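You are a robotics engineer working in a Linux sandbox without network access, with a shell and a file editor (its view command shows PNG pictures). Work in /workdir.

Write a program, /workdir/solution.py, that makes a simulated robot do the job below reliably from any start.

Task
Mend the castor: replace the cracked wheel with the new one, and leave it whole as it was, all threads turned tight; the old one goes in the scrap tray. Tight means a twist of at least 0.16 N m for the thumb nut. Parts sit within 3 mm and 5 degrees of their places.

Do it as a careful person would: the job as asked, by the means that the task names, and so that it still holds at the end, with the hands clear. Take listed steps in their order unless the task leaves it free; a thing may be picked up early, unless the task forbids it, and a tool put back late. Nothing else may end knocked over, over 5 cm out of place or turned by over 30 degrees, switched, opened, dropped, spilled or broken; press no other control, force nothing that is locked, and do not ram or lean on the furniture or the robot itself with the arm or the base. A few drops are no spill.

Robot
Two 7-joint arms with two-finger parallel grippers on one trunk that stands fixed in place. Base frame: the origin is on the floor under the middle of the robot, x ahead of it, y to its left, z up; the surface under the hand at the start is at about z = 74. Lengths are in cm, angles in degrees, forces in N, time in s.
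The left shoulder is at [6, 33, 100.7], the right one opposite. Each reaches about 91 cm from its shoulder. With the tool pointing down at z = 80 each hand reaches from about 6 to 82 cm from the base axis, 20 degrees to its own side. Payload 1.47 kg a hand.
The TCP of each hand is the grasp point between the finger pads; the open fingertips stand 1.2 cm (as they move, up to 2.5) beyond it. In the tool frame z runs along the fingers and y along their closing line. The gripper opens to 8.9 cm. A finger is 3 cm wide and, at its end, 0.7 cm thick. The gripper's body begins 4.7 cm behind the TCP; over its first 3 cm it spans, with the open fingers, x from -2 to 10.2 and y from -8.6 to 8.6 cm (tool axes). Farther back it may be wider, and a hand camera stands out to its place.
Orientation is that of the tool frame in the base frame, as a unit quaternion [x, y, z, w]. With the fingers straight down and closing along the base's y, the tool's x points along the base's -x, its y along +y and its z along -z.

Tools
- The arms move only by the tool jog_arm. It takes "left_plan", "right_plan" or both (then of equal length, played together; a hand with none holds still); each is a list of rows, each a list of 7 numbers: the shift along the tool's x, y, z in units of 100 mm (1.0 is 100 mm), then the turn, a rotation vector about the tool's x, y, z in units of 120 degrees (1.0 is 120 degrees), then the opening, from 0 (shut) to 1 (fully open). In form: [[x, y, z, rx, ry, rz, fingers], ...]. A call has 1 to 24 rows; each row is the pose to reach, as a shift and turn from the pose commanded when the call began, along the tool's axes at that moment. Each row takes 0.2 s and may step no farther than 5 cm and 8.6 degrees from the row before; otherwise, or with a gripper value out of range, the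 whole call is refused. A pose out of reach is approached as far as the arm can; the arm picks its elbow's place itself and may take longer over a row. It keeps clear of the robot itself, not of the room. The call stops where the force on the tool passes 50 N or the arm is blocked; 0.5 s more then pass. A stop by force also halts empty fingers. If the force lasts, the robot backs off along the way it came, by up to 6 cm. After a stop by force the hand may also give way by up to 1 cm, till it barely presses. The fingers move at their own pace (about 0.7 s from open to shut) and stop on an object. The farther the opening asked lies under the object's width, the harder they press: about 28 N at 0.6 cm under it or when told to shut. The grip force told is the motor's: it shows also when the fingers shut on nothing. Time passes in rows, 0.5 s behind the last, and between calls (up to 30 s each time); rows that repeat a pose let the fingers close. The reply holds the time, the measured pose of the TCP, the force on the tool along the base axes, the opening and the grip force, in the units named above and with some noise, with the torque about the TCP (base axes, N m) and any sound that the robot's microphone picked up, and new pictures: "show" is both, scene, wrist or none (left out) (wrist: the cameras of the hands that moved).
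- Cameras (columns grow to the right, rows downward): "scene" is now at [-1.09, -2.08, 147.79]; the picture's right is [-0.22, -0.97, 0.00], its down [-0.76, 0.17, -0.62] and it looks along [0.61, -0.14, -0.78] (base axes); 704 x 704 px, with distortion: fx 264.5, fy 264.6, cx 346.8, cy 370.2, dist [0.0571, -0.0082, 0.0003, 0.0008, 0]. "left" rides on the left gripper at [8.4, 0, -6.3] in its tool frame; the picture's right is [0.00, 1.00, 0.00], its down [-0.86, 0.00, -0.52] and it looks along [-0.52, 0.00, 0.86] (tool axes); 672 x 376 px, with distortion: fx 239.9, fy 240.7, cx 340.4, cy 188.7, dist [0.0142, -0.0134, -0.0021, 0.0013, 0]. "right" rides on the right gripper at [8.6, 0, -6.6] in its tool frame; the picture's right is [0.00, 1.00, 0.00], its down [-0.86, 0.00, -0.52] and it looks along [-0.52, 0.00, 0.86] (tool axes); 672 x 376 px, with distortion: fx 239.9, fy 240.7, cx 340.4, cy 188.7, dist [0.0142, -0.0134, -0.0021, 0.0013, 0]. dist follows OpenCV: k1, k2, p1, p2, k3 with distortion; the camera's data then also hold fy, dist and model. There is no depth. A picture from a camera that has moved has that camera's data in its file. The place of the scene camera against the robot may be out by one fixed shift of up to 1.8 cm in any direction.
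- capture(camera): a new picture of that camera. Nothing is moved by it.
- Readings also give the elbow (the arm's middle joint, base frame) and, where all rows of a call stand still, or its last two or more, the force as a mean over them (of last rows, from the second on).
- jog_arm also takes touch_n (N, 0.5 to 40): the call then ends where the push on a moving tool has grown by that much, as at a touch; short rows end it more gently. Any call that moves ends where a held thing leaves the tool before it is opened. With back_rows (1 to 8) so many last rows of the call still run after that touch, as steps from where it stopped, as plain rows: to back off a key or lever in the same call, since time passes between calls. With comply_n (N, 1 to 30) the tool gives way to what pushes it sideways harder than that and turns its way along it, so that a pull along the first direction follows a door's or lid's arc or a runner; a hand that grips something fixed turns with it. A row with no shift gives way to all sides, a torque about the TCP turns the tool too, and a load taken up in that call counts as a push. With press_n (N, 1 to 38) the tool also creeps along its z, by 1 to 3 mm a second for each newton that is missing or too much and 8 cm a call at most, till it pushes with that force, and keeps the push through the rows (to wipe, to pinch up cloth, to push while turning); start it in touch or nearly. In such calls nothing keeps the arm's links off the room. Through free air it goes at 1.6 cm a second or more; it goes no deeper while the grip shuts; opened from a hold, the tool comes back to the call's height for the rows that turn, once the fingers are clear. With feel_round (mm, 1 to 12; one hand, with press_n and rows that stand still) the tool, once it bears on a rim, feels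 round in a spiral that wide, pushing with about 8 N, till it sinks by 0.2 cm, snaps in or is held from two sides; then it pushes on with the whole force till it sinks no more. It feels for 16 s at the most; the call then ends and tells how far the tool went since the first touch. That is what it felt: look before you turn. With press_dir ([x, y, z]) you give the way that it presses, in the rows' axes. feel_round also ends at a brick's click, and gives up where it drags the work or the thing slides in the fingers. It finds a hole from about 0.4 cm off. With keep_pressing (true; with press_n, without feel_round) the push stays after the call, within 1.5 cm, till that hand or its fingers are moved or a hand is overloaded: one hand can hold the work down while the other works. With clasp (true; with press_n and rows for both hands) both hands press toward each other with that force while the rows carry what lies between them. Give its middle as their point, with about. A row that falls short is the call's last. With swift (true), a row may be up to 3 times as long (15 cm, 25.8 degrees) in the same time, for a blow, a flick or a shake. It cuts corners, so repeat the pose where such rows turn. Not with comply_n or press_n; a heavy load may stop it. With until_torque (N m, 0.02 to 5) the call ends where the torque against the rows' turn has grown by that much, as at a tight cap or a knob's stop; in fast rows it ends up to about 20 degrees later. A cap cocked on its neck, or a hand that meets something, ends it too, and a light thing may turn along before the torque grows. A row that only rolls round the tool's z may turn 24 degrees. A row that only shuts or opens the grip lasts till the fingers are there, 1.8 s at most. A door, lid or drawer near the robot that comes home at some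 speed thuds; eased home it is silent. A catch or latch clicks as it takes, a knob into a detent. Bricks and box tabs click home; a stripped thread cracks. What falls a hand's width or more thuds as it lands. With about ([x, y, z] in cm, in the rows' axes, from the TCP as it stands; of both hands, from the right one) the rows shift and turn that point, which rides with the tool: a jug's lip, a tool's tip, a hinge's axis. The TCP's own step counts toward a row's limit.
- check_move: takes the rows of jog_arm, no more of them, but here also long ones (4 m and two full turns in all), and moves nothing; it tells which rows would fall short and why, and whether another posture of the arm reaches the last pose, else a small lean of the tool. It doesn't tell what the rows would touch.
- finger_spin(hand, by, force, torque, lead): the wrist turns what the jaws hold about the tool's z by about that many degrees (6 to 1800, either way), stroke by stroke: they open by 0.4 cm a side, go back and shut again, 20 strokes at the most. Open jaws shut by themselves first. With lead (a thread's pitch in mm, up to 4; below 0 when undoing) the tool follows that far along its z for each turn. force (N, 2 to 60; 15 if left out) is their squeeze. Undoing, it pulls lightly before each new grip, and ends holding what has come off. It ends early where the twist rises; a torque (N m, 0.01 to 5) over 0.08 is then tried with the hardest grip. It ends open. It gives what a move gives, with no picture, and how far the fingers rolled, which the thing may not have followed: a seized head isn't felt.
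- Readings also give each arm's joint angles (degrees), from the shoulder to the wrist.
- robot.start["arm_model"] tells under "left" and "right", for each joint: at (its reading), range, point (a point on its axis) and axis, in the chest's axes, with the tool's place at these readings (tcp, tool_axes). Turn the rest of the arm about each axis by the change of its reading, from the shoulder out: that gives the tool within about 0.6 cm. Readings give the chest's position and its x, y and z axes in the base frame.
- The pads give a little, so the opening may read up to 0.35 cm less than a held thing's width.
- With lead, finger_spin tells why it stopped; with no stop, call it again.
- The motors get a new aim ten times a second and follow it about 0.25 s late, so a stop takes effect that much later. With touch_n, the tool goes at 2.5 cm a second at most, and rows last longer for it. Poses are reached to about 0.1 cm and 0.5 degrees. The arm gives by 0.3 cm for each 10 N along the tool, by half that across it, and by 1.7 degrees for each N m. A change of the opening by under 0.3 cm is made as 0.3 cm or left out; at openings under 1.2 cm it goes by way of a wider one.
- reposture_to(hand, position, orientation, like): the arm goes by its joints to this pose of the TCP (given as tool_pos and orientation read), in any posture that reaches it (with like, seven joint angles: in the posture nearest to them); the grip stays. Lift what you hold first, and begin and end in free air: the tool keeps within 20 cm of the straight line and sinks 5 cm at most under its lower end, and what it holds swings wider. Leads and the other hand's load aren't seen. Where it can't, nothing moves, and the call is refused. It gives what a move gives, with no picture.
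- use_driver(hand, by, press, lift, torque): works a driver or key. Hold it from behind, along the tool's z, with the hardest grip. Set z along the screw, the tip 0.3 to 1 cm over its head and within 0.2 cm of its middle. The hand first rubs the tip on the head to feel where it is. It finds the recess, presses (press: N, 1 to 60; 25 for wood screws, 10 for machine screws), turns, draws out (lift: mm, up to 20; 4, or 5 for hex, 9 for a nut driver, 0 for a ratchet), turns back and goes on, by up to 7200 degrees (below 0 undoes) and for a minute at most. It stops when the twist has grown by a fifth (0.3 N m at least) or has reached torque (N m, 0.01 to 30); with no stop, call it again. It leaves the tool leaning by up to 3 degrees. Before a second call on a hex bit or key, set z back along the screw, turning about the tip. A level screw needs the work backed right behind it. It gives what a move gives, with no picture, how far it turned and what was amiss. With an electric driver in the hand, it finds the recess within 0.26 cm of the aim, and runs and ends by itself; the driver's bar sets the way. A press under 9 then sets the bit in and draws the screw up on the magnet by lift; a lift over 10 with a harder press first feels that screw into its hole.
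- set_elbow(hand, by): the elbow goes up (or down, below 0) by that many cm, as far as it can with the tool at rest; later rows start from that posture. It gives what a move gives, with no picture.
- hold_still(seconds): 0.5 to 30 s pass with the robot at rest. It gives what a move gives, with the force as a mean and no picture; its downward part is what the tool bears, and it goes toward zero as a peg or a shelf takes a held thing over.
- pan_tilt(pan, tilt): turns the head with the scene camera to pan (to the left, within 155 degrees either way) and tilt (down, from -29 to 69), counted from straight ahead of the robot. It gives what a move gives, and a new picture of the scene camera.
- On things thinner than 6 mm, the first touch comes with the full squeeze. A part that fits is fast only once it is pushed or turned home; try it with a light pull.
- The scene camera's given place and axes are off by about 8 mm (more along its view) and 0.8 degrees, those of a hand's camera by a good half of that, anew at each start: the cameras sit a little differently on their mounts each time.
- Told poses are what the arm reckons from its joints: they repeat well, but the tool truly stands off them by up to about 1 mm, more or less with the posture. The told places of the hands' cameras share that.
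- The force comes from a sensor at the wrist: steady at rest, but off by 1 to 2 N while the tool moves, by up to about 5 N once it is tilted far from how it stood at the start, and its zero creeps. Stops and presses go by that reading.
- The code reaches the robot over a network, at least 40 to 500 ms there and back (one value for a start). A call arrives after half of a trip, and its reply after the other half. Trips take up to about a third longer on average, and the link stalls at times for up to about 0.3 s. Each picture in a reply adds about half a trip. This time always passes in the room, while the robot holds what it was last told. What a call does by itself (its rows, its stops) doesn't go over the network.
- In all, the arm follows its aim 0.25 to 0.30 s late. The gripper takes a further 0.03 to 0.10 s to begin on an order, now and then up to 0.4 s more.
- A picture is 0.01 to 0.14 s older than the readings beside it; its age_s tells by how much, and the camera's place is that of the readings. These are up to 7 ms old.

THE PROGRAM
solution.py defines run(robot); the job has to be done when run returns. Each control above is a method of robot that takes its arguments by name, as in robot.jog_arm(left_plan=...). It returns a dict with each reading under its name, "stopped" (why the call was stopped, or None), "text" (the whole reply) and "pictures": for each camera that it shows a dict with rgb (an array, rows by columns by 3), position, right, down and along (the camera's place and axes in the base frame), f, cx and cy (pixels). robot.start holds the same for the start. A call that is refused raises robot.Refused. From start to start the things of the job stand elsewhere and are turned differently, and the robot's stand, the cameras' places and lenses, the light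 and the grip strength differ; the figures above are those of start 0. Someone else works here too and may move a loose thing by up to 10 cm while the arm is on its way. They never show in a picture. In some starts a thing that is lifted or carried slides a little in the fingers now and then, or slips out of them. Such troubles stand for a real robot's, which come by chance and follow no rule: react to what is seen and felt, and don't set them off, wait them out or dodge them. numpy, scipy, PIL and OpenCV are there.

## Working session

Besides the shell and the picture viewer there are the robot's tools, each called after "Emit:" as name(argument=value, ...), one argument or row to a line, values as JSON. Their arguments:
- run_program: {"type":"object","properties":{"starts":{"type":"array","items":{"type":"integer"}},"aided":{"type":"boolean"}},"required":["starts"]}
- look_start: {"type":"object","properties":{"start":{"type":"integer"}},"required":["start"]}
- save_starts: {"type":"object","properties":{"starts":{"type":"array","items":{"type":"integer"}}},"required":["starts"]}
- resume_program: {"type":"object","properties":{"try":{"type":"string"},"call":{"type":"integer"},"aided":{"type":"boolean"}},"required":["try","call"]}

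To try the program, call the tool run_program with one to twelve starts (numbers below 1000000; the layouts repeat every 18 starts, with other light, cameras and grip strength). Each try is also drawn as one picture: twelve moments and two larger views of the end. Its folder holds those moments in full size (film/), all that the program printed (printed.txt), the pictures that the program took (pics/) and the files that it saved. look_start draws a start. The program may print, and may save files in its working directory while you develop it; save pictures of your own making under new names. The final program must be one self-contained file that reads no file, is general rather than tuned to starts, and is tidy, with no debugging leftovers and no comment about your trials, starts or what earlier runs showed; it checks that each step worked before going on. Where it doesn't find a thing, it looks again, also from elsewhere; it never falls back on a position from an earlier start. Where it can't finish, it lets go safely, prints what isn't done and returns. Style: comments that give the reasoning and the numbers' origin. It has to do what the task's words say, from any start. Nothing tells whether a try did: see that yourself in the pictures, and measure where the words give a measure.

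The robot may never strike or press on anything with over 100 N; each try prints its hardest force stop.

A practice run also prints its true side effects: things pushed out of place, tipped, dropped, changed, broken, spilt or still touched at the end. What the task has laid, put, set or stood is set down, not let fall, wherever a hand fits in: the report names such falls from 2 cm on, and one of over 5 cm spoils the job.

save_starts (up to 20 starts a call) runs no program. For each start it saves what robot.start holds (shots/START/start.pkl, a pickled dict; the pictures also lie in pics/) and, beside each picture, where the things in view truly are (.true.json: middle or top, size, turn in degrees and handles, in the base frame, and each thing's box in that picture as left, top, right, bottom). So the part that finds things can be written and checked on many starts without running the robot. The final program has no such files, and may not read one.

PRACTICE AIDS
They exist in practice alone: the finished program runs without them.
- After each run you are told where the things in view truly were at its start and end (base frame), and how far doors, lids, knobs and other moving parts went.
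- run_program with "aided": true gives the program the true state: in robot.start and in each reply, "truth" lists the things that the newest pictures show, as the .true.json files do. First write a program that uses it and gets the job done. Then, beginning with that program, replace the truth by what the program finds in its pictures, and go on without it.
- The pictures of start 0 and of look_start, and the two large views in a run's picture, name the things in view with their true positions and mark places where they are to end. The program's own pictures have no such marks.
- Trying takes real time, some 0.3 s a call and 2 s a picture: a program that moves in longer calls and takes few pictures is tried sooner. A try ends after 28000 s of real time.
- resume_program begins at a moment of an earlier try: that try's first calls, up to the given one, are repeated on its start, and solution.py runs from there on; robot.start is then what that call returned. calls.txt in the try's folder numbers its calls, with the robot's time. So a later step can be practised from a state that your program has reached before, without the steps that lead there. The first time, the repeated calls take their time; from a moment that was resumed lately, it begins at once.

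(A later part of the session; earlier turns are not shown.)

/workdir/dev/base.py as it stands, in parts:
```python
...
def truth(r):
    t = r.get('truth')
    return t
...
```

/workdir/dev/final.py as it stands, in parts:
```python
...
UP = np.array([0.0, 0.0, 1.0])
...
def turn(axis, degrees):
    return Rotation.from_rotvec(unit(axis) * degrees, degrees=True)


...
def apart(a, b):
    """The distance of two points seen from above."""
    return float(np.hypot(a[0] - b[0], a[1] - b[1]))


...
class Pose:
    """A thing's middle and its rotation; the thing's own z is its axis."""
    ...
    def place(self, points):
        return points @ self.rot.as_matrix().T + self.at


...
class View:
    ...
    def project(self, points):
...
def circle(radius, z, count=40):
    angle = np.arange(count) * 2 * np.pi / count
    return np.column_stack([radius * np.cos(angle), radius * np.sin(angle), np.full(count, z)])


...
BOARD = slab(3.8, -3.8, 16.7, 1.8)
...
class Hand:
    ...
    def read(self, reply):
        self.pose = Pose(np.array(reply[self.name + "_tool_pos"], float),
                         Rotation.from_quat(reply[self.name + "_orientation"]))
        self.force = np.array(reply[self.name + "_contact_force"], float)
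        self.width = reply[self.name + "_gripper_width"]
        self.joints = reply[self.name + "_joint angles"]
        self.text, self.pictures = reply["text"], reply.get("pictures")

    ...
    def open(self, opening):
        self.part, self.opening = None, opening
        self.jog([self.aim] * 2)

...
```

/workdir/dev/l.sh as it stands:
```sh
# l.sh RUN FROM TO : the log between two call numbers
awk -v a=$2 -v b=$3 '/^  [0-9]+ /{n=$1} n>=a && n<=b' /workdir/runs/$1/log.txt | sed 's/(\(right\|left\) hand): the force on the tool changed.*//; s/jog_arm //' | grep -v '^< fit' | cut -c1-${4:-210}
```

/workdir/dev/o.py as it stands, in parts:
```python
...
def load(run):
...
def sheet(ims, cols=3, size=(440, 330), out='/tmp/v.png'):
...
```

```bash
cd /workdir; ls runs/018_start22 | head; cat dev/o.py; grep -n "SEEN.*thumb nut" runs/018_start22/log.txt | cut -c1-200; grep -n "SEEN.*thumb nut" runs/018_start21/log.txt | cut -c1-200;  grep -n "SEEN.*thumb nut" runs/018_start26/log.txt | cut -c1-200; grep -n "SEEN.*thumb nut" runs/018_start23/log.txt | cut -c1-200
```

```text
calls.txt
film
film.png
log.txt
pics
printed.txt
reads.pkl
solution.py
"""offline helpers: load the pictures of a run by call number"""
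import sys, json, glob, pickle, re, os, cv2, numpy as np
exec(open('/workdir/dev/p1_vision.py').read(), globals())
def load(run):
    reads = pickle.load(open(f'{run}/reads.pkl', 'rb'))
    files = [f for f in sorted(glob.glob(f'{run}/pics/*.png')) if not os.path.basename(f).startswith('000')]
    assert len(files) == len(reads), (len(files), len(reads))
    mounts = {}
    for l in open(f'{run}/log.txt'):
        m = re.match(r'CAL (\w+) (\[.*?\])', l)
        if m: mounts[m[1]] = np.array(eval(m[2]))
    out = {}
    for (n, (r, h)), f in zip(sorted(reads.items()), files):
        j = json.load(open(f[:-4] + '.json')); pic = dict(j); pic['rgb'] = cv2.imread(f)[..., ::-1]
        if h in ('left', 'right'):
            v = View(pic, r[h + '_tool_pos'], mounts.get(h, np.array([0, -4., -9.7, 0, 0, 0])))
            v.tool = Pose(np.array(r[h + '_tool_pos']), Rotation.from_quat(r[h + '_orientation']))
        else: v = View(pic)
        v.r, v.file, v.hand = r, f, h
        v.truth = {t['name']: t for t in r.get('truth') or [] if 'centre' in t}
        out[n] = v
    return out
def draw(v, things, k=3, width=2, crop=True):
    im = cv2.resize(np.clip(v.rgb, 0, 255).astype(np.uint8)[..., ::-1], None, fx=k, fy=k, interpolation=cv2.INTER_CUBIC); allp = []
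    for shape, pose in things:
        pts, seen, nor, hit = shape.marks(v, pose, width); px = v.project(pose.place(pts)); allp.append(px)
        for p, s, h in zip(px, seen, hit):
            cv2.circle(im, tuple(int(x) for x in (p + .5) * k), 1, (0, 255, 0), -1)
            if h: cv2.circle(im, tuple(int(x) for x in (s + .5) * k), 1, (255, 0, 255), -1)
    if crop and allp:
        p = np.vstack(allp); lo = np.maximum((p.min(0) - 25) * k, 0).astype(int); hi = ((p.max(0) + 25) * k).astype(int)
        im = im[lo[1]:hi[1], lo[0]:hi[0]]
    return np.ascontiguousarray(im[::-1, ::-1]) if v.hand in ('left', 'right') else im
def sheet(ims, cols=3, size=(440, 330), out='/tmp/v.png'):
    cells = []
    for im in ims:
        tag = None
        if isinstance(im, tuple): im, tag = im
        s = min(size[0] / im.shape[1], size[1] / im.shape[0]); c = np.zeros((size[1], size[0], 3), np.uint8)
        r = cv2.resize(im, None, fx=s, fy=s, interpolation=cv2.INTER_AREA); c[:r.shape[0], :r.shape[1]] = r[:size[1], :size[0]]
        if tag is not None: cv2.putText(c, str(tag), (4, size[1] - 6), 0, 0.5, (0, 255, 255), 1)
        cells.append(c)
    while len(cells) % cols: cells.append(cells[0] * 0)
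    cv2.imwrite(out, np.vstack([np.hstack(cells[i:i + cols]) for i in range(0, len(cells), cols)]))
156:SEEN 83 thumb nut Pose([50.71, -1.79, 74.64],tilt 0.0 yaw 0) share 0.90 err [0.01, 0.01, -0.06] true [50.7, -1.8, 74.7] tilt 180
262:SEEN 131 thumb nut Pose([50.7, -1.77, 74.64],tilt 0.0 yaw 0) share 0.88 err [-0.0, 0.03, -0.06] true [50.7, -1.8, 74.7] tilt 180
728:SEEN 337 thumb nut Pose([36.98, 13.96, 74.64],tilt 0.0 yaw -0) share 0.88 err [-0.02, -0.04, -0.06] true [37.0, 14.0, 74.7] tilt 180
785:SEEN 366 thumb nut Pose([60.98, -0.02, 84.37],tilt 0.0 yaw 0) share 0.84 err [-0.02, -0.02, -0.03] true [61.0, 0.0, 84.4] tilt 180
827:SEEN 390 thumb nut Pose([60.98, -0.02, 84.35],tilt 0.0 yaw 0) share 0.81 err [-0.02, 0.08, -0.05] true [61.0, -0.1, 84.4] tilt 180
860:SEEN 409 thumb nut Pose([60.98, -0.02, 84.36],tilt 0.0 yaw 0) share 0.82 err [-0.02, 0.08, -0.04] true [61.0, -0.1, 84.4] tilt 180
866:SEEN 405 thumb nut Pose([36.99, -17.98, 74.62],tilt 0.0 yaw 0) share 0.94 err [-0.01, 0.02, -0.08] true [37.0, -18.0, 74.7] tilt 0
911:SEEN 427 thumb nut Pose([50.34, -9.55, 74.62],tilt 0.0 yaw -0) share 0.90 err [-0.06, 0.05, -0.08] true [50.4, -9.6, 74.7] tilt 180
926:SEEN 431 thumb nut Pose([50.34, -9.55, 74.62],tilt 0.0 yaw 0) share 0.91 err [-0.06, 0.05, -0.08] true [50.4, -9.6, 74.7] tilt 180
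988:SEEN 462 thumb nut Pose([60.98, -4.98, 84.34],tilt 0.0 yaw 0) share 0.78 err [-0.02, 0.02, -0.06] true [61.0, -5.0, 84.4] tilt 180
1030:SEEN 486 thumb nut Pose([60.98, -4.98, 84.3],tilt 0.0 yaw 0) share 0.80 err [-0.02, 0.12, -0.1] true [61.0, -5.1, 84.4] tilt 180
1070:SEEN 508 thumb nut Pose([60.98, -4.98, 84.3],tilt 0.0 yaw 0) share 0.80 err [-0.12, 0.02, -0.1] true [61.1, -5.0, 84.4] tilt 180
1112:SEEN 532 thumb nut Pose([60.98, -4.98, 84.32],tilt 0.0 yaw 0) share 0.82 err [-0.02, 0.02, -0.08] true [61.0, -5.0, 84.4] tilt 180
1146:SEEN 552 thumb nut Pose([60.98, -4.98, 84.37],tilt 0.0 yaw 0) share 0.81 err [-0.02, 0.02, -0.03] true [61.0, -5.0, 84.4] tilt 180
661:SEEN 325 thumb nut Pose([37.96, 15.98, 74.64],tilt 0.0 yaw 0) share 0.94 err [-0.04, -0.02, -0.06] true [38.0, 16.0, 74.7] tilt 0
711:SEEN 351 thumb nut Pose([51.07, 3.32, 74.64],tilt 0.0 yaw 0) share 0.94 err [-0.03, 0.02, -0.06] true [51.1, 3.3, 74.7] tilt 180
801:SEEN 396 thumb nut Pose([51.07, 3.31, 74.64],tilt 0.0 yaw 0) share 0.93 err [-0.03, 0.01, -0.06] true [51.1, 3.3, 74.7] tilt 180
1022:SEEN 499 thumb nut Pose([50.48, 17.94, 74.64],tilt 0.0 yaw 0) share 0.93 err [-0.02, -0.06, -0.06] true [50.5, 18.0, 74.7] tilt 180
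1079:SEEN 528 thumb nut Pose([61.0, -0.03, 84.36],tilt 0.0 yaw 0) share 0.79 err [0.0, -0.03, -0.04] true [61.0, 0.0, 84.4] tilt 180
1119:SEEN 550 thumb nut Pose([61.0, -0.03, 84.39],tilt 0.0 yaw 0) share 0.80 err [0.0, -0.03, -0.01] true [61.0, 0.0, 84.4] tilt 180
1159:SEEN 572 thumb nut Pose([61.0, -0.03, 84.38],tilt 0.0 yaw 0) share 0.81 err [0.0, 0.07, -0.02] true [61.0, -0.1, 84.4] tilt 180
1199:SEEN 594 thumb nut Pose([61.0, -0.03, 84.4],tilt 0.0 yaw 0) share 0.82 err [0.0, -0.03, -0.0] true [61.0, 0.0, 84.4] tilt 180
1233:SEEN 614 thumb nut Pose([61.0, -0.03, 84.34],tilt 0.0 yaw 0) share 0.83 err [0.0, -0.03, -0.06] true [61.0, 0.0, 84.4] tilt 180
1690:SEEN 836 thumb nut Pose([43.99, 12.0, 74.64],tilt 0.0 yaw 0) share 0.93 err [-0.01, -0.0, -0.06] true [44.0, 12.0, 74.7] tilt 180
1747:SEEN 865 thumb nut Pose([61.0, -0.03, 84.4],tilt 0.0 yaw 0) share 0.85 err [0.0, 0.07, 0.0] true [61.0, -0.1, 84.4] tilt 180
1787:SEEN 887 thumb nut Pose([61.0, -0.03, 84.36],tilt 0.0 yaw 0) share 0.82 err [0.0, -0.03, -0.04] true [61.0, 0.0, 84.4] tilt 180
1827:SEEN 909 thumb nut Pose([61.0, -0.03, 84.35],tilt 0.0 yaw 0) share 0.80 err [0.0, -0.03, -0.05] true [61.0, 0.0, 84.4] tilt 180
1869:SEEN 933 thumb nut Pose([61.0, -0.03, 84.38],tilt 0.0 yaw 0) share 0.83 err [0.0, 0.07, -0.02] true [61.0, -0.1, 84.4] tilt 180
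1903:SEEN 953 thumb nut Pose([61.0, -0.03, 84.35],tilt 0.0 yaw 0) share 0.82 err [0.0, -0.03, -0.05] true [61.0, 0.0, 84.4] tilt 180
153:SEEN 79 thumb nut Pose([53.17, -15.08, 75.81],tilt 42.0 yaw 3) share 0.62 err [0.07, 0.02, 0.01] true [53.1, -15.1, 75.8] tilt 90
561:SEEN 263 thumb nut Pose([53.15, -15.1, 75.75],tilt 43.3 yaw 3) share 0.59 err [0.05, 0.0, -0.05] true [53.1, -15.1, 75.8] tilt 90
607:SEEN 287 thumb nut Pose([49.37, -14.93, 74.65],tilt 0.0 yaw 0) share 0.88 err [-0.03, -0.03, -0.05] true [49.4, -14.9, 74.7] tilt 180
622:SEEN 291 thumb nut Pose([49.36, -14.93, 74.65],tilt 0.0 yaw -0) share 0.90 err [-0.04, -0.03, -0.05] true [49.4, -14.9, 74.7] tilt 180
667:SEEN 313 thumb nut Pose([62.82, -6.91, 82.06],tilt 0.3 yaw -0) share 0.87 err [-0.08, -0.01, -0.04] true [62.9, -6.9, 82.1] tilt 180
680:SEEN 317 thumb nut Pose([62.84, -6.9, 82.06],tilt 0.6 yaw 0) share 0.84 err [-0.06, 0.0, -0.04] true [62.9, -6.9, 82.1] tilt 180
738:SEEN 344 thumb nut Pose([41.94, -17.46, 74.65],tilt 0.0 yaw -0) share 0.92 err [-0.06, 0.04, -0.05] true [42.0, -17.5, 74.7] tilt 180
795:SEEN 373 thumb nut Pose([66.0, -5.02, 84.38],tilt 0.0 yaw 0) share 0.84 err [0.0, -0.02, -0.02] true [66.0, -5.0, 84.4] tilt 180
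835:SEEN 395 thumb nut Pose([66.0, -5.02, 84.39],tilt 0.0 yaw 0) share 0.84 err [0.0, -0.02, -0.01] true [66.0, -5.0, 84.4] tilt 180
869:SEEN 415 thumb nut Pose([66.0, -5.02, 84.39],tilt 0.0 yaw 0) share 0.85 err [0.0, 0.08, -0.01] true [66.0, -5.1, 84.4] tilt 180
```

```bash
cd /workdir; grep -h "^      T" runs/01[5-7]_start*/log.txt | grep -o -E "(thumb nut|brass col|axle cap|new wheel|cracked w) \[[^]]*\] [0-9]+" | awk '{n=$1; t=$NF; k=(t<20)?"up":(t>160)?"flip":"side"; c[n" "k]++} END{for(i in c) print i, c[i]}' | sort; for r in runs/01[4-7]_start*; do f=$(grep -h "^      T" $r/log.txt | grep -o -E "(thumb nut|brass col|axle cap|new wheel|cracked w) \[[^]]*\] (1[6-8][0-9]|[89][0-9])" | awk '{print $1, $NF}' | sort -u | tr '\n' ';'); n=$(grep -c "has left the fingers" $r/log.txt); echo "$r slips $n $f"; done
```

```text
axle up 1159
brass up 1140
cracked up 1159
new up 1159
thumb up 1159
runs/014_start3 slips  
runs/015_start0 slips 0 
runs/015_start1 slips 0 
runs/016_start0 slips 0 
runs/016_start1 slips 0 
runs/017_start10 slips 0 
runs/017_start11 slips 2 
runs/017_start12 slips 1 
runs/017_start15 slips 0 
runs/017_start17 slips 0 
runs/017_start2 slips 0 
runs/017_start4 slips 0 
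runs/017_start5 slips 1 
runs/017_start6 slips 0 
runs/017_start7 slips 0 
runs/017_start8 slips 3 
runs/017_start9 slips 0 grep: runs/014_start3/log.txt: No such file or directory
grep: runs/014_start3/log.txt: No such file or directory
```

```bash
cd /workdir; cat > /tmp/a.py <<'E'
exec(open('/workdir/dev/o.py').read())
ims=[]
for run,ns in (('018_start21',(405,427,462)),('018_start26',(325,351,528)),('018_start23',(79,263,287))):
    V=load('runs/'+run)
    for n in ns:
        v=V[n]; t=v.truth['thumb nut']; p=v.project(np.array(t['centre'],float)).astype(int)
        im=np.clip(v.rgb*1.5,0,255).astype(np.uint8)[max(0,p[1]-45):p[1]+45,max(0,p[0]-60):p[0]+60,::-1]
        ims.append((cv2.resize(im[::-1,::-1],None,fx=4,fy=4,interpolation=cv2.INTER_CUBIC),f"{run} {n} tilt {t['tilt']}"))
        print(t)
sheet(ims)
E
python3 /tmp/a.py
```

```text
{'name': 'thumb nut', 'centre': [37.0, -18.0, 74.7], 'size': [3.6, 3.6, 1.4], 'yaw': -89.0, 'tilt': 0, 'foot_top_z': [74.0, 75.4]}
{'name': 'thumb nut', 'centre': [50.4, -9.6, 74.7], 'size': [3.6, 3.6, 1.4], 'yaw': 13.0, 'tilt': 180, 'foot_top_z': [74.0, 75.4]}
{'name': 'thumb nut', 'centre': [61.0, -5.0, 84.4], 'size': [3.6, 3.6, 1.4], 'yaw': -48.0, 'tilt': 180, 'foot_top_z': [83.7, 85.1]}
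{'name': 'thumb nut', 'centre': [38.0, 16.0, 74.7], 'size': [3.6, 3.6, 1.4], 'yaw': 95.0, 'tilt': 0, 'foot_top_z': [74.0, 75.4]}
{'name': 'thumb nut', 'centre': [51.1, 3.3, 74.7], 'size': [3.6, 3.6, 1.4], 'yaw': 61.0, 'tilt': 180, 'foot_top_z': [74.0, 75.4]}
{'name': 'thumb nut', 'centre': [61.0, 0.0, 84.4], 'size': [3.6, 3.6, 1.4], 'yaw': 78.0, 'tilt': 180, 'foot_top_z': [83.7, 85.1]}
{'name': 'thumb nut', 'centre': [53.1, -15.1, 75.8], 'size': [3.6, 3.6, 1.4], 'yaw': -99.0, 'tilt': 90, 'foot_top_z': [73.3, 78.3]}
{'name': 'thumb nut', 'centre': [53.1, -15.1, 75.8], 'size': [3.6, 3.6, 1.4], 'yaw': -99.0, 'tilt': 90, 'foot_top_z': [73.3, 78.3]}
{'name': 'thumb nut', 'centre': [49.4, -14.9, 74.7], 'size': [3.6, 3.6, 1.4], 'yaw': -151.0, 'tilt': 180, 'foot_top_z': [74.0, 75.4]}
```

View /tmp/v.png

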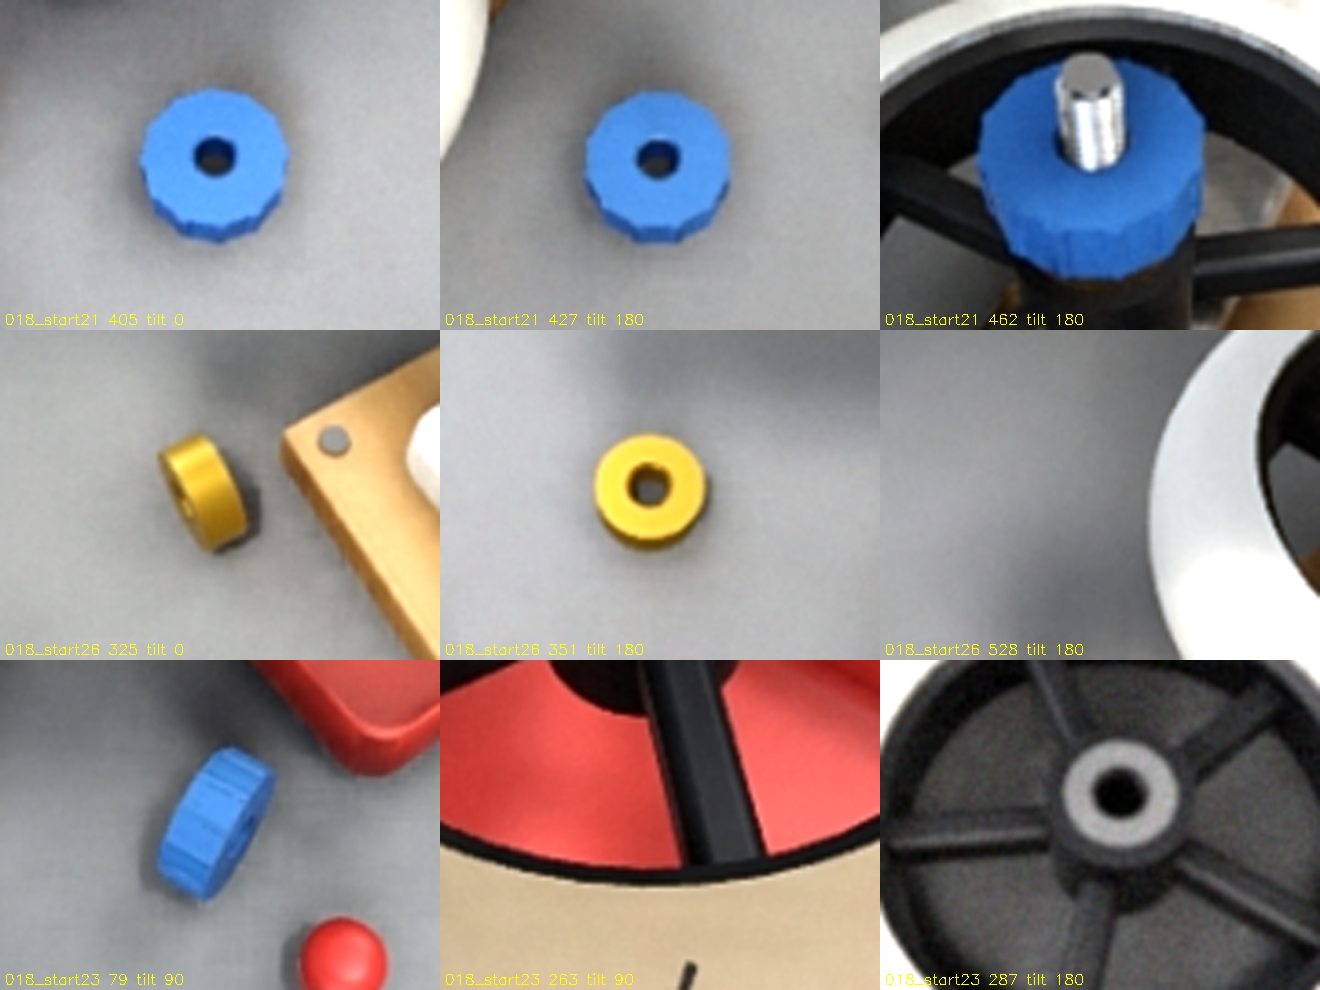

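```bash
cd /workdir; cat > /tmp/a.py <<'E'
exec(open('/workdir/dev/o.py').read())
ims=[]
for run in ('018_start21','018_start22'):
    V=load('runs/'+run)
    for n,v in V.items():
        t=v.truth.get('thumb nut')
        if not t or v.hand not in('left','right') or t['centre'][2]>75 or apart(v.tool.at,t['centre'])>5: continue
        p=v.project(np.array(t['centre'],float)+[0,0,.7]).astype(int)
        im=np.clip(v.rgb*1.3,0,255).astype(np.uint8)[max(0,p[1]-21):p[1]+21,max(0,p[0]-28):p[0]+28,::-1]
        ims.append((cv2.resize(im[::-1,::-1],None,fx=8,fy=8,interpolation=cv2.INTER_CUBIC),f"{run} {n} tilt {t['tilt']}"))
print(len(ims))
sheet(ims[:20],cols=5,size=(300,225))
E
python3 /tmp/a.py; ls runs/018_start26/pics | wc -l; ls runs/018_start26/pics | tail -5
```

```text
14
438
986_scene.png
989_left.json
989_left.png
991_left.json
991_left.png
```

View /tmp/v.png

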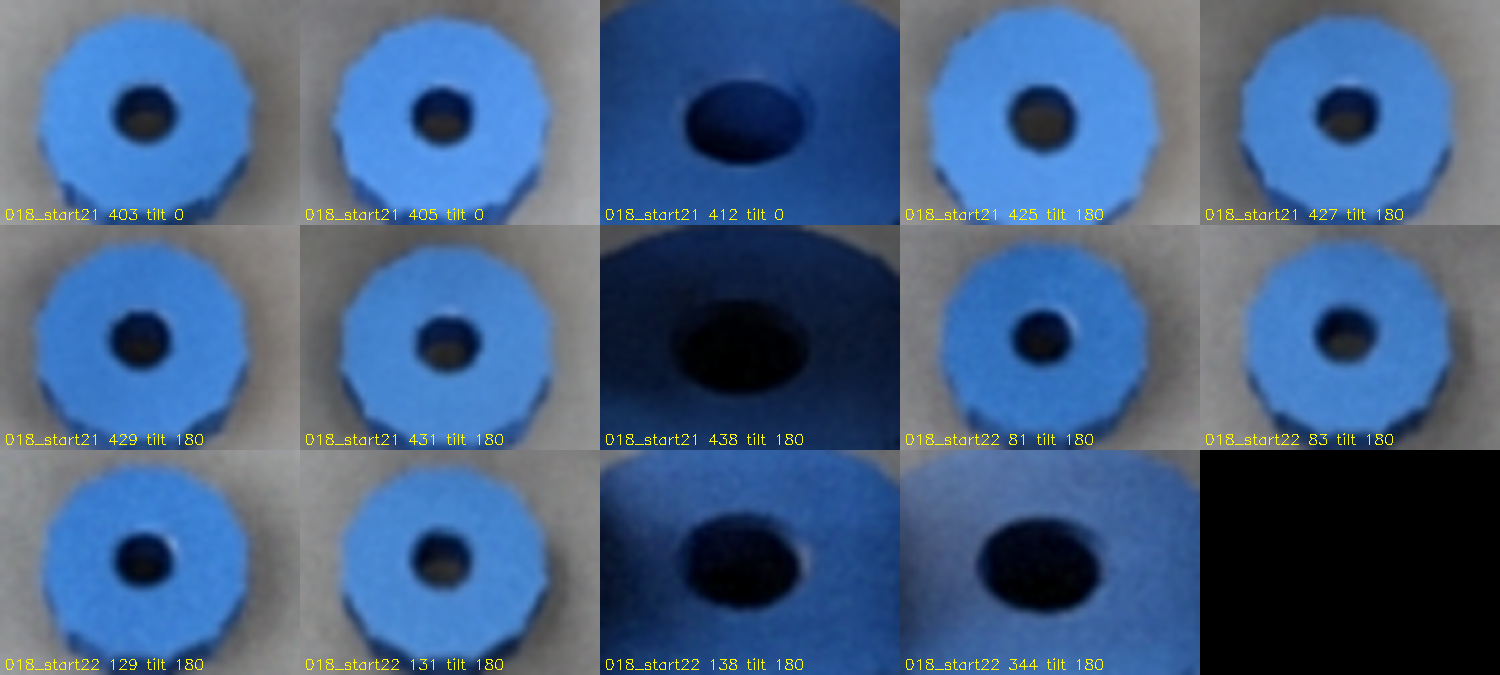

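```bash
cd /workdir; grep -n -E "SEEN.* cap|plan_grip =|SNAG|DROP" runs/018_start23/log.txt | awk -F: '$1>900' | cut -c1-190 | head -40; grep -E "^CAL|spot_stand" runs/018_start23/log.txt; sh dev/l.sh 018_start23 672 682 240 | grep -v '^      T'
```

```text
914:DROP cap -1 2.3
916:!! 437 t=1796.8 SNAG in thread_on: the cap has left the fingers
944:SEEN 453 cap None share 0.00 true [60.4, -4.3, 75.0] tilt 90
994:SEEN 484 cap None share 0.00 true [60.4, -4.3, 75.0] tilt 90
1018:SEEN 500 cap None share 0.00 true [60.4, -4.3, 75.0] tilt 90
1033:SEEN 510 cap None share 0.31 true [60.4, -4.3, 75.0] tilt 90
1079:SEEN 541 cap None share 0.00 true [60.4, -4.3, 75.0] tilt 90
1094:SEEN 551 cap None share 0.00 true [60.4, -4.3, 75.0] tilt 90
1109:SEEN 561 cap None share 0.00 true [60.4, -4.3, 75.0] tilt 90
1148:SEEN 587 cap None share 0.00 true [60.4, -4.3, 75.0] tilt 90
1163:SEEN 597 cap None share 0.00 true [60.4, -4.3, 75.0] tilt 90
1178:SEEN 607 cap Pose([61.06, -4.59, 74.81],tilt 167.0 yaw 179) share 0.80 err [0.66, -0.29, -0.19] true [60.4, -4.3, 75.0] tilt 90
1184:< plan_grip = Pose([66.0, -5.02, 86.29],tilt 180.0 yaw 115)
1228:< plan_grip = Pose([66.0, -5.02, 85.18],tilt 180.0 yaw 115)
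1266:< plan_grip = Pose([66.0, -5.02, 83.79],tilt 180.0 yaw 115)
1311:SEEN 675 cap Pose([60.64, -4.43, 74.85],tilt 0.0 yaw 0) share 0.76 err [0.24, -0.13, -0.15] true [60.4, -4.3, 75.0] tilt 90
1316:< plan_grip = Pose([60.04, -4.41, 76.6],tilt 180.0 yaw 178)
1323:!! 680 t=2266.8 SNAG in reach_for: the fingers met something on their way to the cap
1344:SEEN 692 cap Pose([60.52, -4.41, 74.81],tilt 170.4 yaw -180) share 0.78 err [0.12, -0.11, -0.19] true [60.4, -4.3, 75.0] tilt 90
1357:SEEN 696 cap Pose([60.5, -4.4, 75.07],tilt 8.7 yaw 0) share 0.76 err [0.1, -0.1, 0.07] true [60.4, -4.3, 75.0] tilt 90
1362:< plan_grip = Pose([59.68, -4.09, 76.83],tilt 165.0 yaw 159)
1370:!! 702 t=2314.7 SNAG in reach_for: the fingers met something on their way to the cap
1391:SEEN 714 cap Pose([60.51, -4.39, 75.06],tilt 8.4 yaw 0) share 0.76 err [0.11, -0.09, 0.06] true [60.4, -4.3, 75.0] tilt 90
1404:SEEN 718 cap Pose([60.54, -4.44, 74.7],tilt 171.4 yaw -180) share 0.76 err [0.14, -0.14, -0.3] true [60.4, -4.3, 75.0] tilt 90
1409:< plan_grip = Pose([58.47, -3.8, 76.56],tilt 130.0 yaw -17)
1421:!! 727 t=2370.9 SNAG in pick: the fingers shut to 0.0 cm, not on the cap
1444:SEEN 741 cap Pose([60.76, -4.98, 75.06],tilt 12.7 yaw 0) share 0.75 err [0.36, -0.68, 0.06] true [60.4, -4.3, 75.0] tilt 90
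1457:SEEN 745 cap Pose([60.8, -4.9, 74.93],tilt 86.5 yaw 77) share 0.79 err [0.4, -0.6, -0.07] true [60.4, -4.3, 75.0] tilt 90
1462:< plan_grip = Pose([60.8, -4.23, 76.97],tilt 160.0 yaw 90)
1470:!! 751 t=2424.1 SNAG in reach_for: the fingers met something on their way to the cap
1491:SEEN 763 cap Pose([60.8, -4.89, 74.97],tilt 87.0 yaw 153) share 0.81 err [0.4, -0.59, -0.03] true [60.4, -4.3, 75.0] tilt 90
1504:SEEN 767 cap Pose([60.79, -4.88, 74.99],tilt 87.3 yaw 146) share 0.79 err [0.39, -0.58, -0.01] true [60.4, -4.3, 75.0] tilt 90
1509:< plan_grip = Pose([60.79, -4.21, 77.04],tilt 160.0 yaw 90)
1517:!! 773 t=2472.2 SNAG in reach_for: the fingers met something on their way to the cap
1538:SEEN 785 cap Pose([60.77, -4.85, 75.06],tilt 87.0 yaw 42) share 0.78 err [0.37, -0.55, 0.06] true [60.4, -4.3, 75.0] tilt 90
1551:SEEN 789 cap Pose([60.81, -4.88, 74.98],tilt 87.7 yaw 155) share 0.78 err [0.41, -0.58, -0.02] true [60.4, -4.3, 75.0] tilt 90
1556:< plan_grip = Pose([60.81, -4.21, 77.02],tilt 160.0 yaw 90)
1564:!! 795 t=2520.3 SNAG in reach_for: the fingers met something on their way to the cap
1585:SEEN 807 cap Pose([60.82, -4.87, 74.95],tilt 87.4 yaw 162) share 0.79 err [0.42, -0.57, -0.05] true [60.4, -4.3, 75.0] tilt 90
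1598:SEEN 811 cap Pose([60.78, -4.86, 75.03],tilt 87.9 yaw 155) share 0.78 err [0.38, -0.56, 0.03] true [60.4, -4.3, 75.0] tilt 90
CAL right [0.39, -3.9, -11.1, 0.34, -0.36, 0.22] table 74.00 axle [66.0, -5.02, 80.56]
CAL right [0.4, -3.85, -11.17, 0.34, -0.4, 0.26] table 73.95 axle [66.0, -5.02, 80.56]
CAL left [-0.12, -3.88, -10.8, -0.03, -0.17, 0.23] table 73.95 axle [66.01, -5.01, 80.56]
< spot_stand = Pose([66.0, -5.02, 73.95],tilt 0.0 yaw -88)
  672 2248.7 r  p[61.07, -4.56, 89.31] F[-0.5, -0.1, -0.2] w8.88 g0.1 J[-5, 41, 45, 83, -30, 69, -128] 
  673 2249.7 r {'show': 'wrist'} p[61.08, -4.56, 89.32] F[-0.3, -0.1, -0.2] w8.88 g0.1 J[-5, 41, 45, 83, -30, 69, -128] 
< spot = ([60.69, -4.35, 74.85])
  674 2252.2 r  p[60.67, -4.39, 89.46] F[-0.6, -0.1, -0.4] w8.88 g0.0 J[0, 38, 37, 84, -23, 66, -76] 
  675 2253.2 r {'show': 'wrist'} p[60.66, -4.41, 89.43] F[-0.5, -0.2, -0.5] w8.88 g0.1 J[0, 38, 37, 84, -23, 66, -76] 
SEEN 675 cap Pose([60.64, -4.43, 74.85],tilt 0.0 yaw 0) share 0.76 err [0.24, -0.13, -0.15] true [60.4, -4.3, 75.0] tilt 90
< locate = Pose([60.64, -4.43, 74.85],tilt 0.0 yaw 0)
< find = right
> pick(right, cap)
> plan_grip(right, cap, None)
< plan_grip = Pose([60.04, -4.41, 76.6],tilt 180.0 yaw 178)
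> reach_for(right, cap, Pose([60.04, -4.41, 76.6],tilt 180.0 yaw 178))
  676 2256.2 r  p[60.62, -4.41, 92.66] F[-0.5, -0.6, -0.8] w8.88 g0.0 J[0, 36, 38, 81, -22, 70, -77] 
  677 2258.8 r  p[60.01, -4.37, 90.59] F[-0.6, -0.4, -0.1] w3.92 g0.0 J[-6, 40, 47, 84, -30, 70, -132] 
  678 2262.0 r {'touch_n': 4} p[60.06, -4.44, 84.63] F[-0.5, -0.2, 0.0] w3.92 g0.0 J[-6, 44, 46, 88, -34, 63, -130] 
  679 2265.2 r {'touch_n': 4} p[60.02, -4.39, 79.02] F[-0.5, -0.3, -0.1] w3.92 g0.1 J[-4, 48, 43, 90, -37, 57, -128] 
  680 2266.8 r {'touch_n': 3.0} p[60.07, -4.46, 78.37] F[-1.2, -0.3, 0.2] w3.92 g0.1 J[-4, 49, 42, 90, -38, 56, -128] ["stopped in row 5 
!! 680 t=2266.8 SNAG in reach_for: the fingers met something on their way to the cap
> back_off()
  681 2268.0 l  p[53.97, 50.03, 105.96] F[-0.6, 0.9, -0.1] w8.85 g0.1 J[4, 6, -25, 95, 3, 79, -92] 
  682 2269.4 r  p[60.08, -4.45, 78.39] F[-0.6, -0.1, 0.0] w5.72 g0.1 J[-4, 49, 42, 90, -38, 56, -128] 
```

```bash
cd /workdir; grep -n -E "SEEN.* cap|HOLD.* cap|plan_grip =|SNAG|DROP" runs/018_start26/log.txt | awk -F: '$1>1250' | cut -c1-190 | head -60; echo;  grep -n -E "SEEN.* thumb|SNAG|DROP" runs/018_start24/log.txt | cut -c1-190
```

```text
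1254:< plan_grip = Pose([44.01, 11.85, 76.59],tilt 180.0 yaw -119)
1266:HOLD 627 cap ok=True fresh hold [-0.0, 1.78, 0.16] est Pose([44.01, 11.9, 74.84],tilt 0.0 yaw 61) err [0.01, -0.0, -0.06] true tilt 0
1273:DROP cap -1 2.3
1275:!! 632 t=3134.2 SNAG in thread_on: the cap has left the fingers
1294:SEEN 642 cap None share 0.00 true [57.9, 2.5, 76.9] tilt 129
1302:SEEN 646 cap None share 0.00 true [57.9, 2.5, 76.9] tilt 129
1315:SEEN 654 cap Pose([58.01, 2.52, 76.87],tilt 101.4 yaw -84) share 0.67 err [0.11, 0.02, -0.03] true [57.9, 2.5, 76.9] tilt 129
1321:< plan_grip = Pose([61.0, -0.03, 86.24],tilt 180.0 yaw -121)
1368:< plan_grip = Pose([61.0, -0.03, 85.18],tilt 180.0 yaw -121)
1406:< plan_grip = Pose([61.0, -0.03, 83.88],tilt 180.0 yaw -121)
1452:SEEN 726 cap Pose([57.96, 2.46, 76.81],tilt 126.2 yaw -106) share 0.87 err [0.06, -0.04, -0.09] true [57.9, 2.5, 76.9] tilt 129
1457:< plan_grip = Pose([57.78, 5.04, 78.44],tilt 120.0 yaw -86)
1471:HOLD 734 cap ok=True fresh hold [-0.03, 3.19, 66.45] est Pose([57.93, 2.3, 76.81],tilt 126.3 yaw -86) err [0.03, -0.2, -0.09] true tilt 129
1484:HOLD 740 cap ok=True  hold [-0.04, 3.18, 66.68] est Pose([43.52, 19.38, 90.03],tilt 36.9 yaw 70) err [-14.38, 16.88, 13.13] true tilt 129
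1486:!! 741 t=3387.5 SNAG in put_down: the cap has left the fingers
1510:SEEN 755 cap Pose([50.87, 19.2, 74.84],tilt 177.0 yaw 180) share 0.94 err [-7.03, 16.7, -2.06] true [57.9, 2.5, 76.9] tilt 129
1533:< plan_grip = Pose([38.56, -1.54, 79.09],tilt 180.0 yaw -137)
1614:< plan_grip = Pose([36.5, 12.0, 76.57],tilt 180.0 yaw -125)
1695:< plan_grip = Pose([43.99, 12.0, 76.54],tilt 180.0 yaw -119)
1753:< plan_grip = Pose([61.0, -0.03, 86.3],tilt 180.0 yaw -121)
1767:!! 876 t=4081.7 SNAG in screw_down: the nut isn't tight down on the collar
1793:< plan_grip = Pose([61.0, -0.03, 86.26],tilt 180.0 yaw -121)
1807:!! 898 t=4553.6 SNAG in screw_down: the nut isn't tight down on the collar
1833:< plan_grip = Pose([61.0, -0.03, 86.25],tilt 180.0 yaw -121)
1847:!! 920 t=5027.6 SNAG in screw_down: the nut isn't tight down on the collar
1875:< plan_grip = Pose([61.0, -0.03, 86.28],tilt 180.0 yaw -121)
1919:SEEN 959 cap Pose([50.88, 19.21, 74.84],tilt 176.8 yaw 180) share 0.95 err [0.08, 0.01, -0.06] true [50.8, 19.2, 74.9] tilt 180
1924:< plan_grip = Pose([52.25, 21.4, 76.46],tilt 120.0 yaw -122)
1938:HOLD 967 cap ok=True fresh hold [-0.11, 3.47, 134.13] est Pose([50.72, 18.94, 74.73],tilt 166.0 yaw -122) err [-0.08, -0.26, -0.17] true tilt 180
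1944:!! 970 t=5467.9 SNAG in thread_on: the cap has left the fingers
1969:SEEN 985 cap Pose([47.31, 34.53, 74.84],tilt 176.7 yaw 180) share 0.94 err [0.01, 0.03, -0.06] true [47.3, 34.5, 74.9] tilt 180
1984:SEEN 989 cap Pose([47.28, 34.51, 74.87],tilt 177.1 yaw 180) share 0.96 err [-0.02, 0.01, -0.03] true [47.3, 34.5, 74.9] tilt 180
1989:< plan_grip = Pose([47.19, 37.09, 76.49],tilt 120.0 yaw -88)
1999:!! 996 t=5525.1 SNAG in pick: the fingers shut to 0.0 cm, not on the cap
2020:SEEN 1008 cap Pose([47.23, 31.06, 74.84],tilt 0.0 yaw 0) share 0.78 err [0.03, -0.04, -0.16] true [47.2, 31.1, 75.0] tilt 90
2035:SEEN 1012 cap Pose([47.21, 31.11, 74.96],tilt 92.1 yaw -24) share 0.78 err [0.01, 0.01, -0.04] true [47.2, 31.1, 75.0] tilt 90
2040:< plan_grip = Pose([47.22, 33.69, 76.58],tilt 120.0 yaw -90)
2050:!! 1019 t=5582.7 SNAG in pick: the fingers shut to 0.0 cm, not on the cap
2071:SEEN 1031 cap Pose([47.26, 30.5, 74.81],tilt 9.0 yaw -0) share 0.78 err [-0.04, 0.0, -0.19] true [47.3, 30.5, 75.0] tilt 90
2086:SEEN 1035 cap Pose([47.27, 30.55, 74.85],tilt 94.0 yaw -145) share 0.76 err [-0.03, 0.05, -0.15] true [47.3, 30.5, 75.0] tilt 90
2091:< plan_grip = Pose([47.27, 32.27, 76.91],tilt 150.0 yaw 90)
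2107:HOLD 1045 cap ok=True fresh hold [-1.13, 3.11, -63.91] est Pose([47.34, 29.77, 74.84],tilt 94.0 yaw 91) err [0.04, -0.73, -0.16] true tilt 89
2118:HOLD 1051 cap ok=True  hold [-1.16, 3.12, -63.96] est Pose([61.04, 0.0, 90.13],tilt 4.2 yaw 149) err [0.14, -0.2, -0.67] true tilt 10
2119:!! 1051 t=5658.5 SNAG in thread_on: the cap sits badly in the fingers
2134:HOLD 1056 cap ok=True  hold [-1.08, 3.08, -63.95] est Pose([42.01, 14.01, 90.29],tilt 3.9 yaw 152) err [0.21, -0.09, -0.61] true tilt 10
2163:SEEN 1072 cap Pose([41.92, 14.13, 74.84],tilt 0.0 yaw -0) share 0.97 err [0.02, -0.07, -0.06] true [41.9, 14.2, 74.9] tilt 0
2168:< plan_grip = Pose([41.92, 14.13, 76.59],tilt 180.0 yaw -118)
2180:HOLD 1079 cap ok=True fresh hold [0.01, 1.77, 0.07] est Pose([41.97, 14.12, 74.84],tilt 0.2 yaw 62) err [0.07, 0.02, -0.06] true tilt 0
2191:HOLD 1085 cap ok=True  hold [0.01, 1.76, 0.06] est Pose([61.02, -0.0, 90.95],tilt 0.2 yaw 59) err [0.02, -0.0, -0.05] true tilt 0
2196:HOLD 1087 cap ok=True  hold [0.01, 1.75, 0.06] est Pose([60.98, -0.03, 88.0],tilt 0.4 yaw 59) err [-0.02, -0.03, -0.1] true tilt 0
2202:HOLD 1090 cap ok=True  hold [0.01, 1.76, 0.05] est Pose([61.02, -0.07, 86.86],tilt 0.4 yaw 59) err [0.02, -0.07, -0.04] true tilt 0
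2219:SEEN 1100 cap Pose([61.0, -0.03, 86.57],tilt 0.0 yaw 0) share 0.90 err [0.0, -0.03, -0.03] true [61.0, 0.0, 86.6] tilt 0
2233:< plan_grip = Pose([61.0, -0.03, 88.32],tilt 180.0 yaw -121)

167:DROP collar 1 1.3
169:!! 88 t=359.9 SNAG in put_down: the collar has left the fingers
287:DROP cracked wheel 1 10.8
289:!! 140 t=458.6 SNAG in put_down: the cracked wheel has left the fingers
659:SEEN 306 thumb nut Pose([42.93, -20.91, 74.68],tilt 0.0 yaw 0) share 0.89 err [0.03, 0.09, -0.02] true [42.9, -21.0, 74.7] tilt 0
671:!! 311 t=768.3 SNAG in reach_for: the fingers met something on their way to the thumb nut
692:SEEN 323 thumb nut Pose([42.95, -20.9, 74.68],tilt 0.0 yaw -0) share 0.89 err [0.05, 0.1, -0.02] true [42.9, -21.0, 74.7] tilt 0
707:SEEN 327 thumb nut Pose([42.94, -20.89, 74.68],tilt 0.0 yaw -0) share 0.90 err [0.04, 0.11, -0.02] true [42.9, -21.0, 74.7] tilt 0
719:!! 332 t=811.6 SNAG in reach_for: the fingers met something on their way to the thumb nut
740:SEEN 344 thumb nut Pose([42.91, -20.9, 74.68],tilt 0.0 yaw -0) share 0.91 err [0.01, 0.1, -0.02] true [42.9, -21.0, 74.7] tilt 0
755:SEEN 348 thumb nut Pose([42.91, -20.89, 74.68],tilt 0.0 yaw -0) share 0.89 err [0.01, 0.11, -0.02] true [42.9, -21.0, 74.7] tilt 0
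779:DROP thumb nut -1 4.3
781:!! 360 t=866.5 SNAG in thread_on: the thumb nut has left the fingers
805:SEEN 374 thumb nut None share 0.26 true [63.4, -7.6, 79.3] tilt 96
820:SEEN 384 thumb nut None share 0.26 true [63.4, -7.6, 79.3] tilt 96
830:SEEN 390 thumb nut None share 0.30 true [63.4, -7.6, 79.3] tilt 96
853:SEEN 405 thumb nut None share 0.30 true [63.4, -7.6, 79.3] tilt 96
868:SEEN 415 thumb nut None share 0.22 true [63.4, -7.6, 79.3] tilt 96
883:SEEN 425 thumb nut None share 0.32 true [63.4, -7.6, 79.3] tilt 96
978:!! 484 t=1076.9 SNAG in find: the thumb nut must have fallen through the wheel's spokes
1099:SEEN 549 thumb nut Pose([46.75, -13.07, 75.75],tilt 43.0 yaw 6) share 0.53 err [0.05, -0.07, -0.05] true [46.7, -13.0, 75.8] tilt 90
1154:SEEN 576 thumb nut Pose([48.93, -26.07, 74.68],tilt 0.0 yaw 0) share 0.86 err [0.03, 0.03, -0.02] true [48.9, -26.1, 74.7] tilt 0
1338:SEEN 657 thumb nut Pose([48.94, -26.08, 74.68],tilt 0.0 yaw -0) share 0.86 err [0.04, 0.02, -0.02] true [48.9, -26.1, 74.7] tilt 0
1395:SEEN 686 thumb nut Pose([66.01, -4.95, 85.37],tilt 0.0 yaw 0) share 0.79 err [0.01, 0.05, 0.07] true [66.0, -5.0, 85.3] tilt 0
1425:SEEN 702 thumb nut Pose([66.01, -4.95, 84.45],tilt 0.0 yaw 0) share 0.78 err [0.01, 0.05, 0.05] true [66.0, -5.0, 84.4] tilt 0
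```

```bash
cd /workdir; sed -i "s#files = \[f for f in sorted(glob.glob(f'{run}/pics/\*.png'))#files = [f for f in sorted(glob.glob(f'{run}/pics/*.png'), key=lambda f: int(os.path.basename(f).split('_')[0]))#" dev/o.py; cat > /tmp/a.py <<'E'
exec(open('/workdir/dev/o.py').read())
ims=[]
V=load('runs/018_start23')
st=Pose(np.array([66,-5.02,73.95]),turn(UP,-88))
for n in (673,675,692,767):
    v=V[n]; k=2
    im=cv2.resize(np.clip(v.rgb*1.2,0,255).astype(np.uint8)[...,::-1],None,fx=k,fy=k)
    for p in v.project(st.place(BOARD)): cv2.circle(im,tuple(int(x) for x in (p+.5)*k),2,(0,255,0),-1)
    ims.append((np.ascontiguousarray(im[::-1,::-1]),n))
V=load('runs/018_start24')
for n in (306,327):
    ims.append((np.ascontiguousarray(np.clip(V[n].rgb*1.2,0,255).astype(np.uint8)[::-1,::-1,::-1]),n))
sheet(ims,cols=2,size=(760,425))
E
python3 /tmp/a.py; sh dev/l.sh 018_start24 306 312 240
```

```text
  306 756.8 r {'show': 'wrist'} p[43.02, -20.89, 89.54] F[0.9, 0.7, 0.6] w8.89 g0.1 J[16, -10, 2, 140, 0, 50, -90] 
      T new wheel [66.0, -5.0, 80.7] 0; brass col [66.0, -5.0, 83.1] 0; thumb nut [42.9, -21.0, 74.7] 0; axle cap [45.2, -19.2, 74.9] 0; cracked w [63.0, -36.0, 76.3] 0
SEEN 306 thumb nut Pose([42.93, -20.91, 74.68],tilt 0.0 yaw 0) share 0.89 err [0.03, 0.09, -0.02] true [42.9, -21.0, 74.7] tilt 0
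< locate = Pose([42.93, -20.91, 74.68],tilt 0.0 yaw 0)
< find = right
> pick(right, thumb nut, [66.01, -4.95, 80.67])
> plan_grip(right, thumb nut, [66.01, -4.95, 80.67])
< plan_grip = Pose([42.93, -20.91, 76.58],tilt 180.0 yaw 108)
> reach_for(right, thumb nut, Pose([42.93, -20.91, 76.58],tilt 180.0 yaw 108))
  307 759.1 r  p[42.92, -20.89, 92.74] F[0.2, 0.6, 0.2] w8.89 g0.1 J[16, -13, 2, 137, 0, 55, -90] 
  308 760.2 r  p[42.93, -20.91, 90.57] F[0.6, 0.5, 0.6] w5.35 g0.0 J[16, -11, 2, 139, 0, 52, -90] 
  309 763.3 r {'touch_n': 4} p[42.91, -20.93, 84.55] F[0.6, 0.3, 0.9] w5.35 g0.0 J[16, -4, 2, 144, 0, 40, -90] 
  310 766.4 r {'touch_n': 4} p[42.96, -20.89, 79.05] F[0.4, 0.8, 1.0] w5.35 g0.1 J[16, 4, 2, 146, 0, 30, -89] 
  311 768.3 r {'touch_n': 3.0} p[43.0, -20.9, 78.03] F[0.6, 0.5, 1.5] w5.35 g0.0 J[16, 6, 2, 146, -1, 28, -89] ["stopped in row 6 
!! 311 t=768.3 SNAG in reach_for: the fingers met something on their way to the thumb nut
> back_off()
  312 769.4 l  p[54.0, 50.06, 105.94] F[1.2, -0.6, -0.3] w8.89 g0.0 J[-15, 6, -5, 95, 1, 79, -90] 
```

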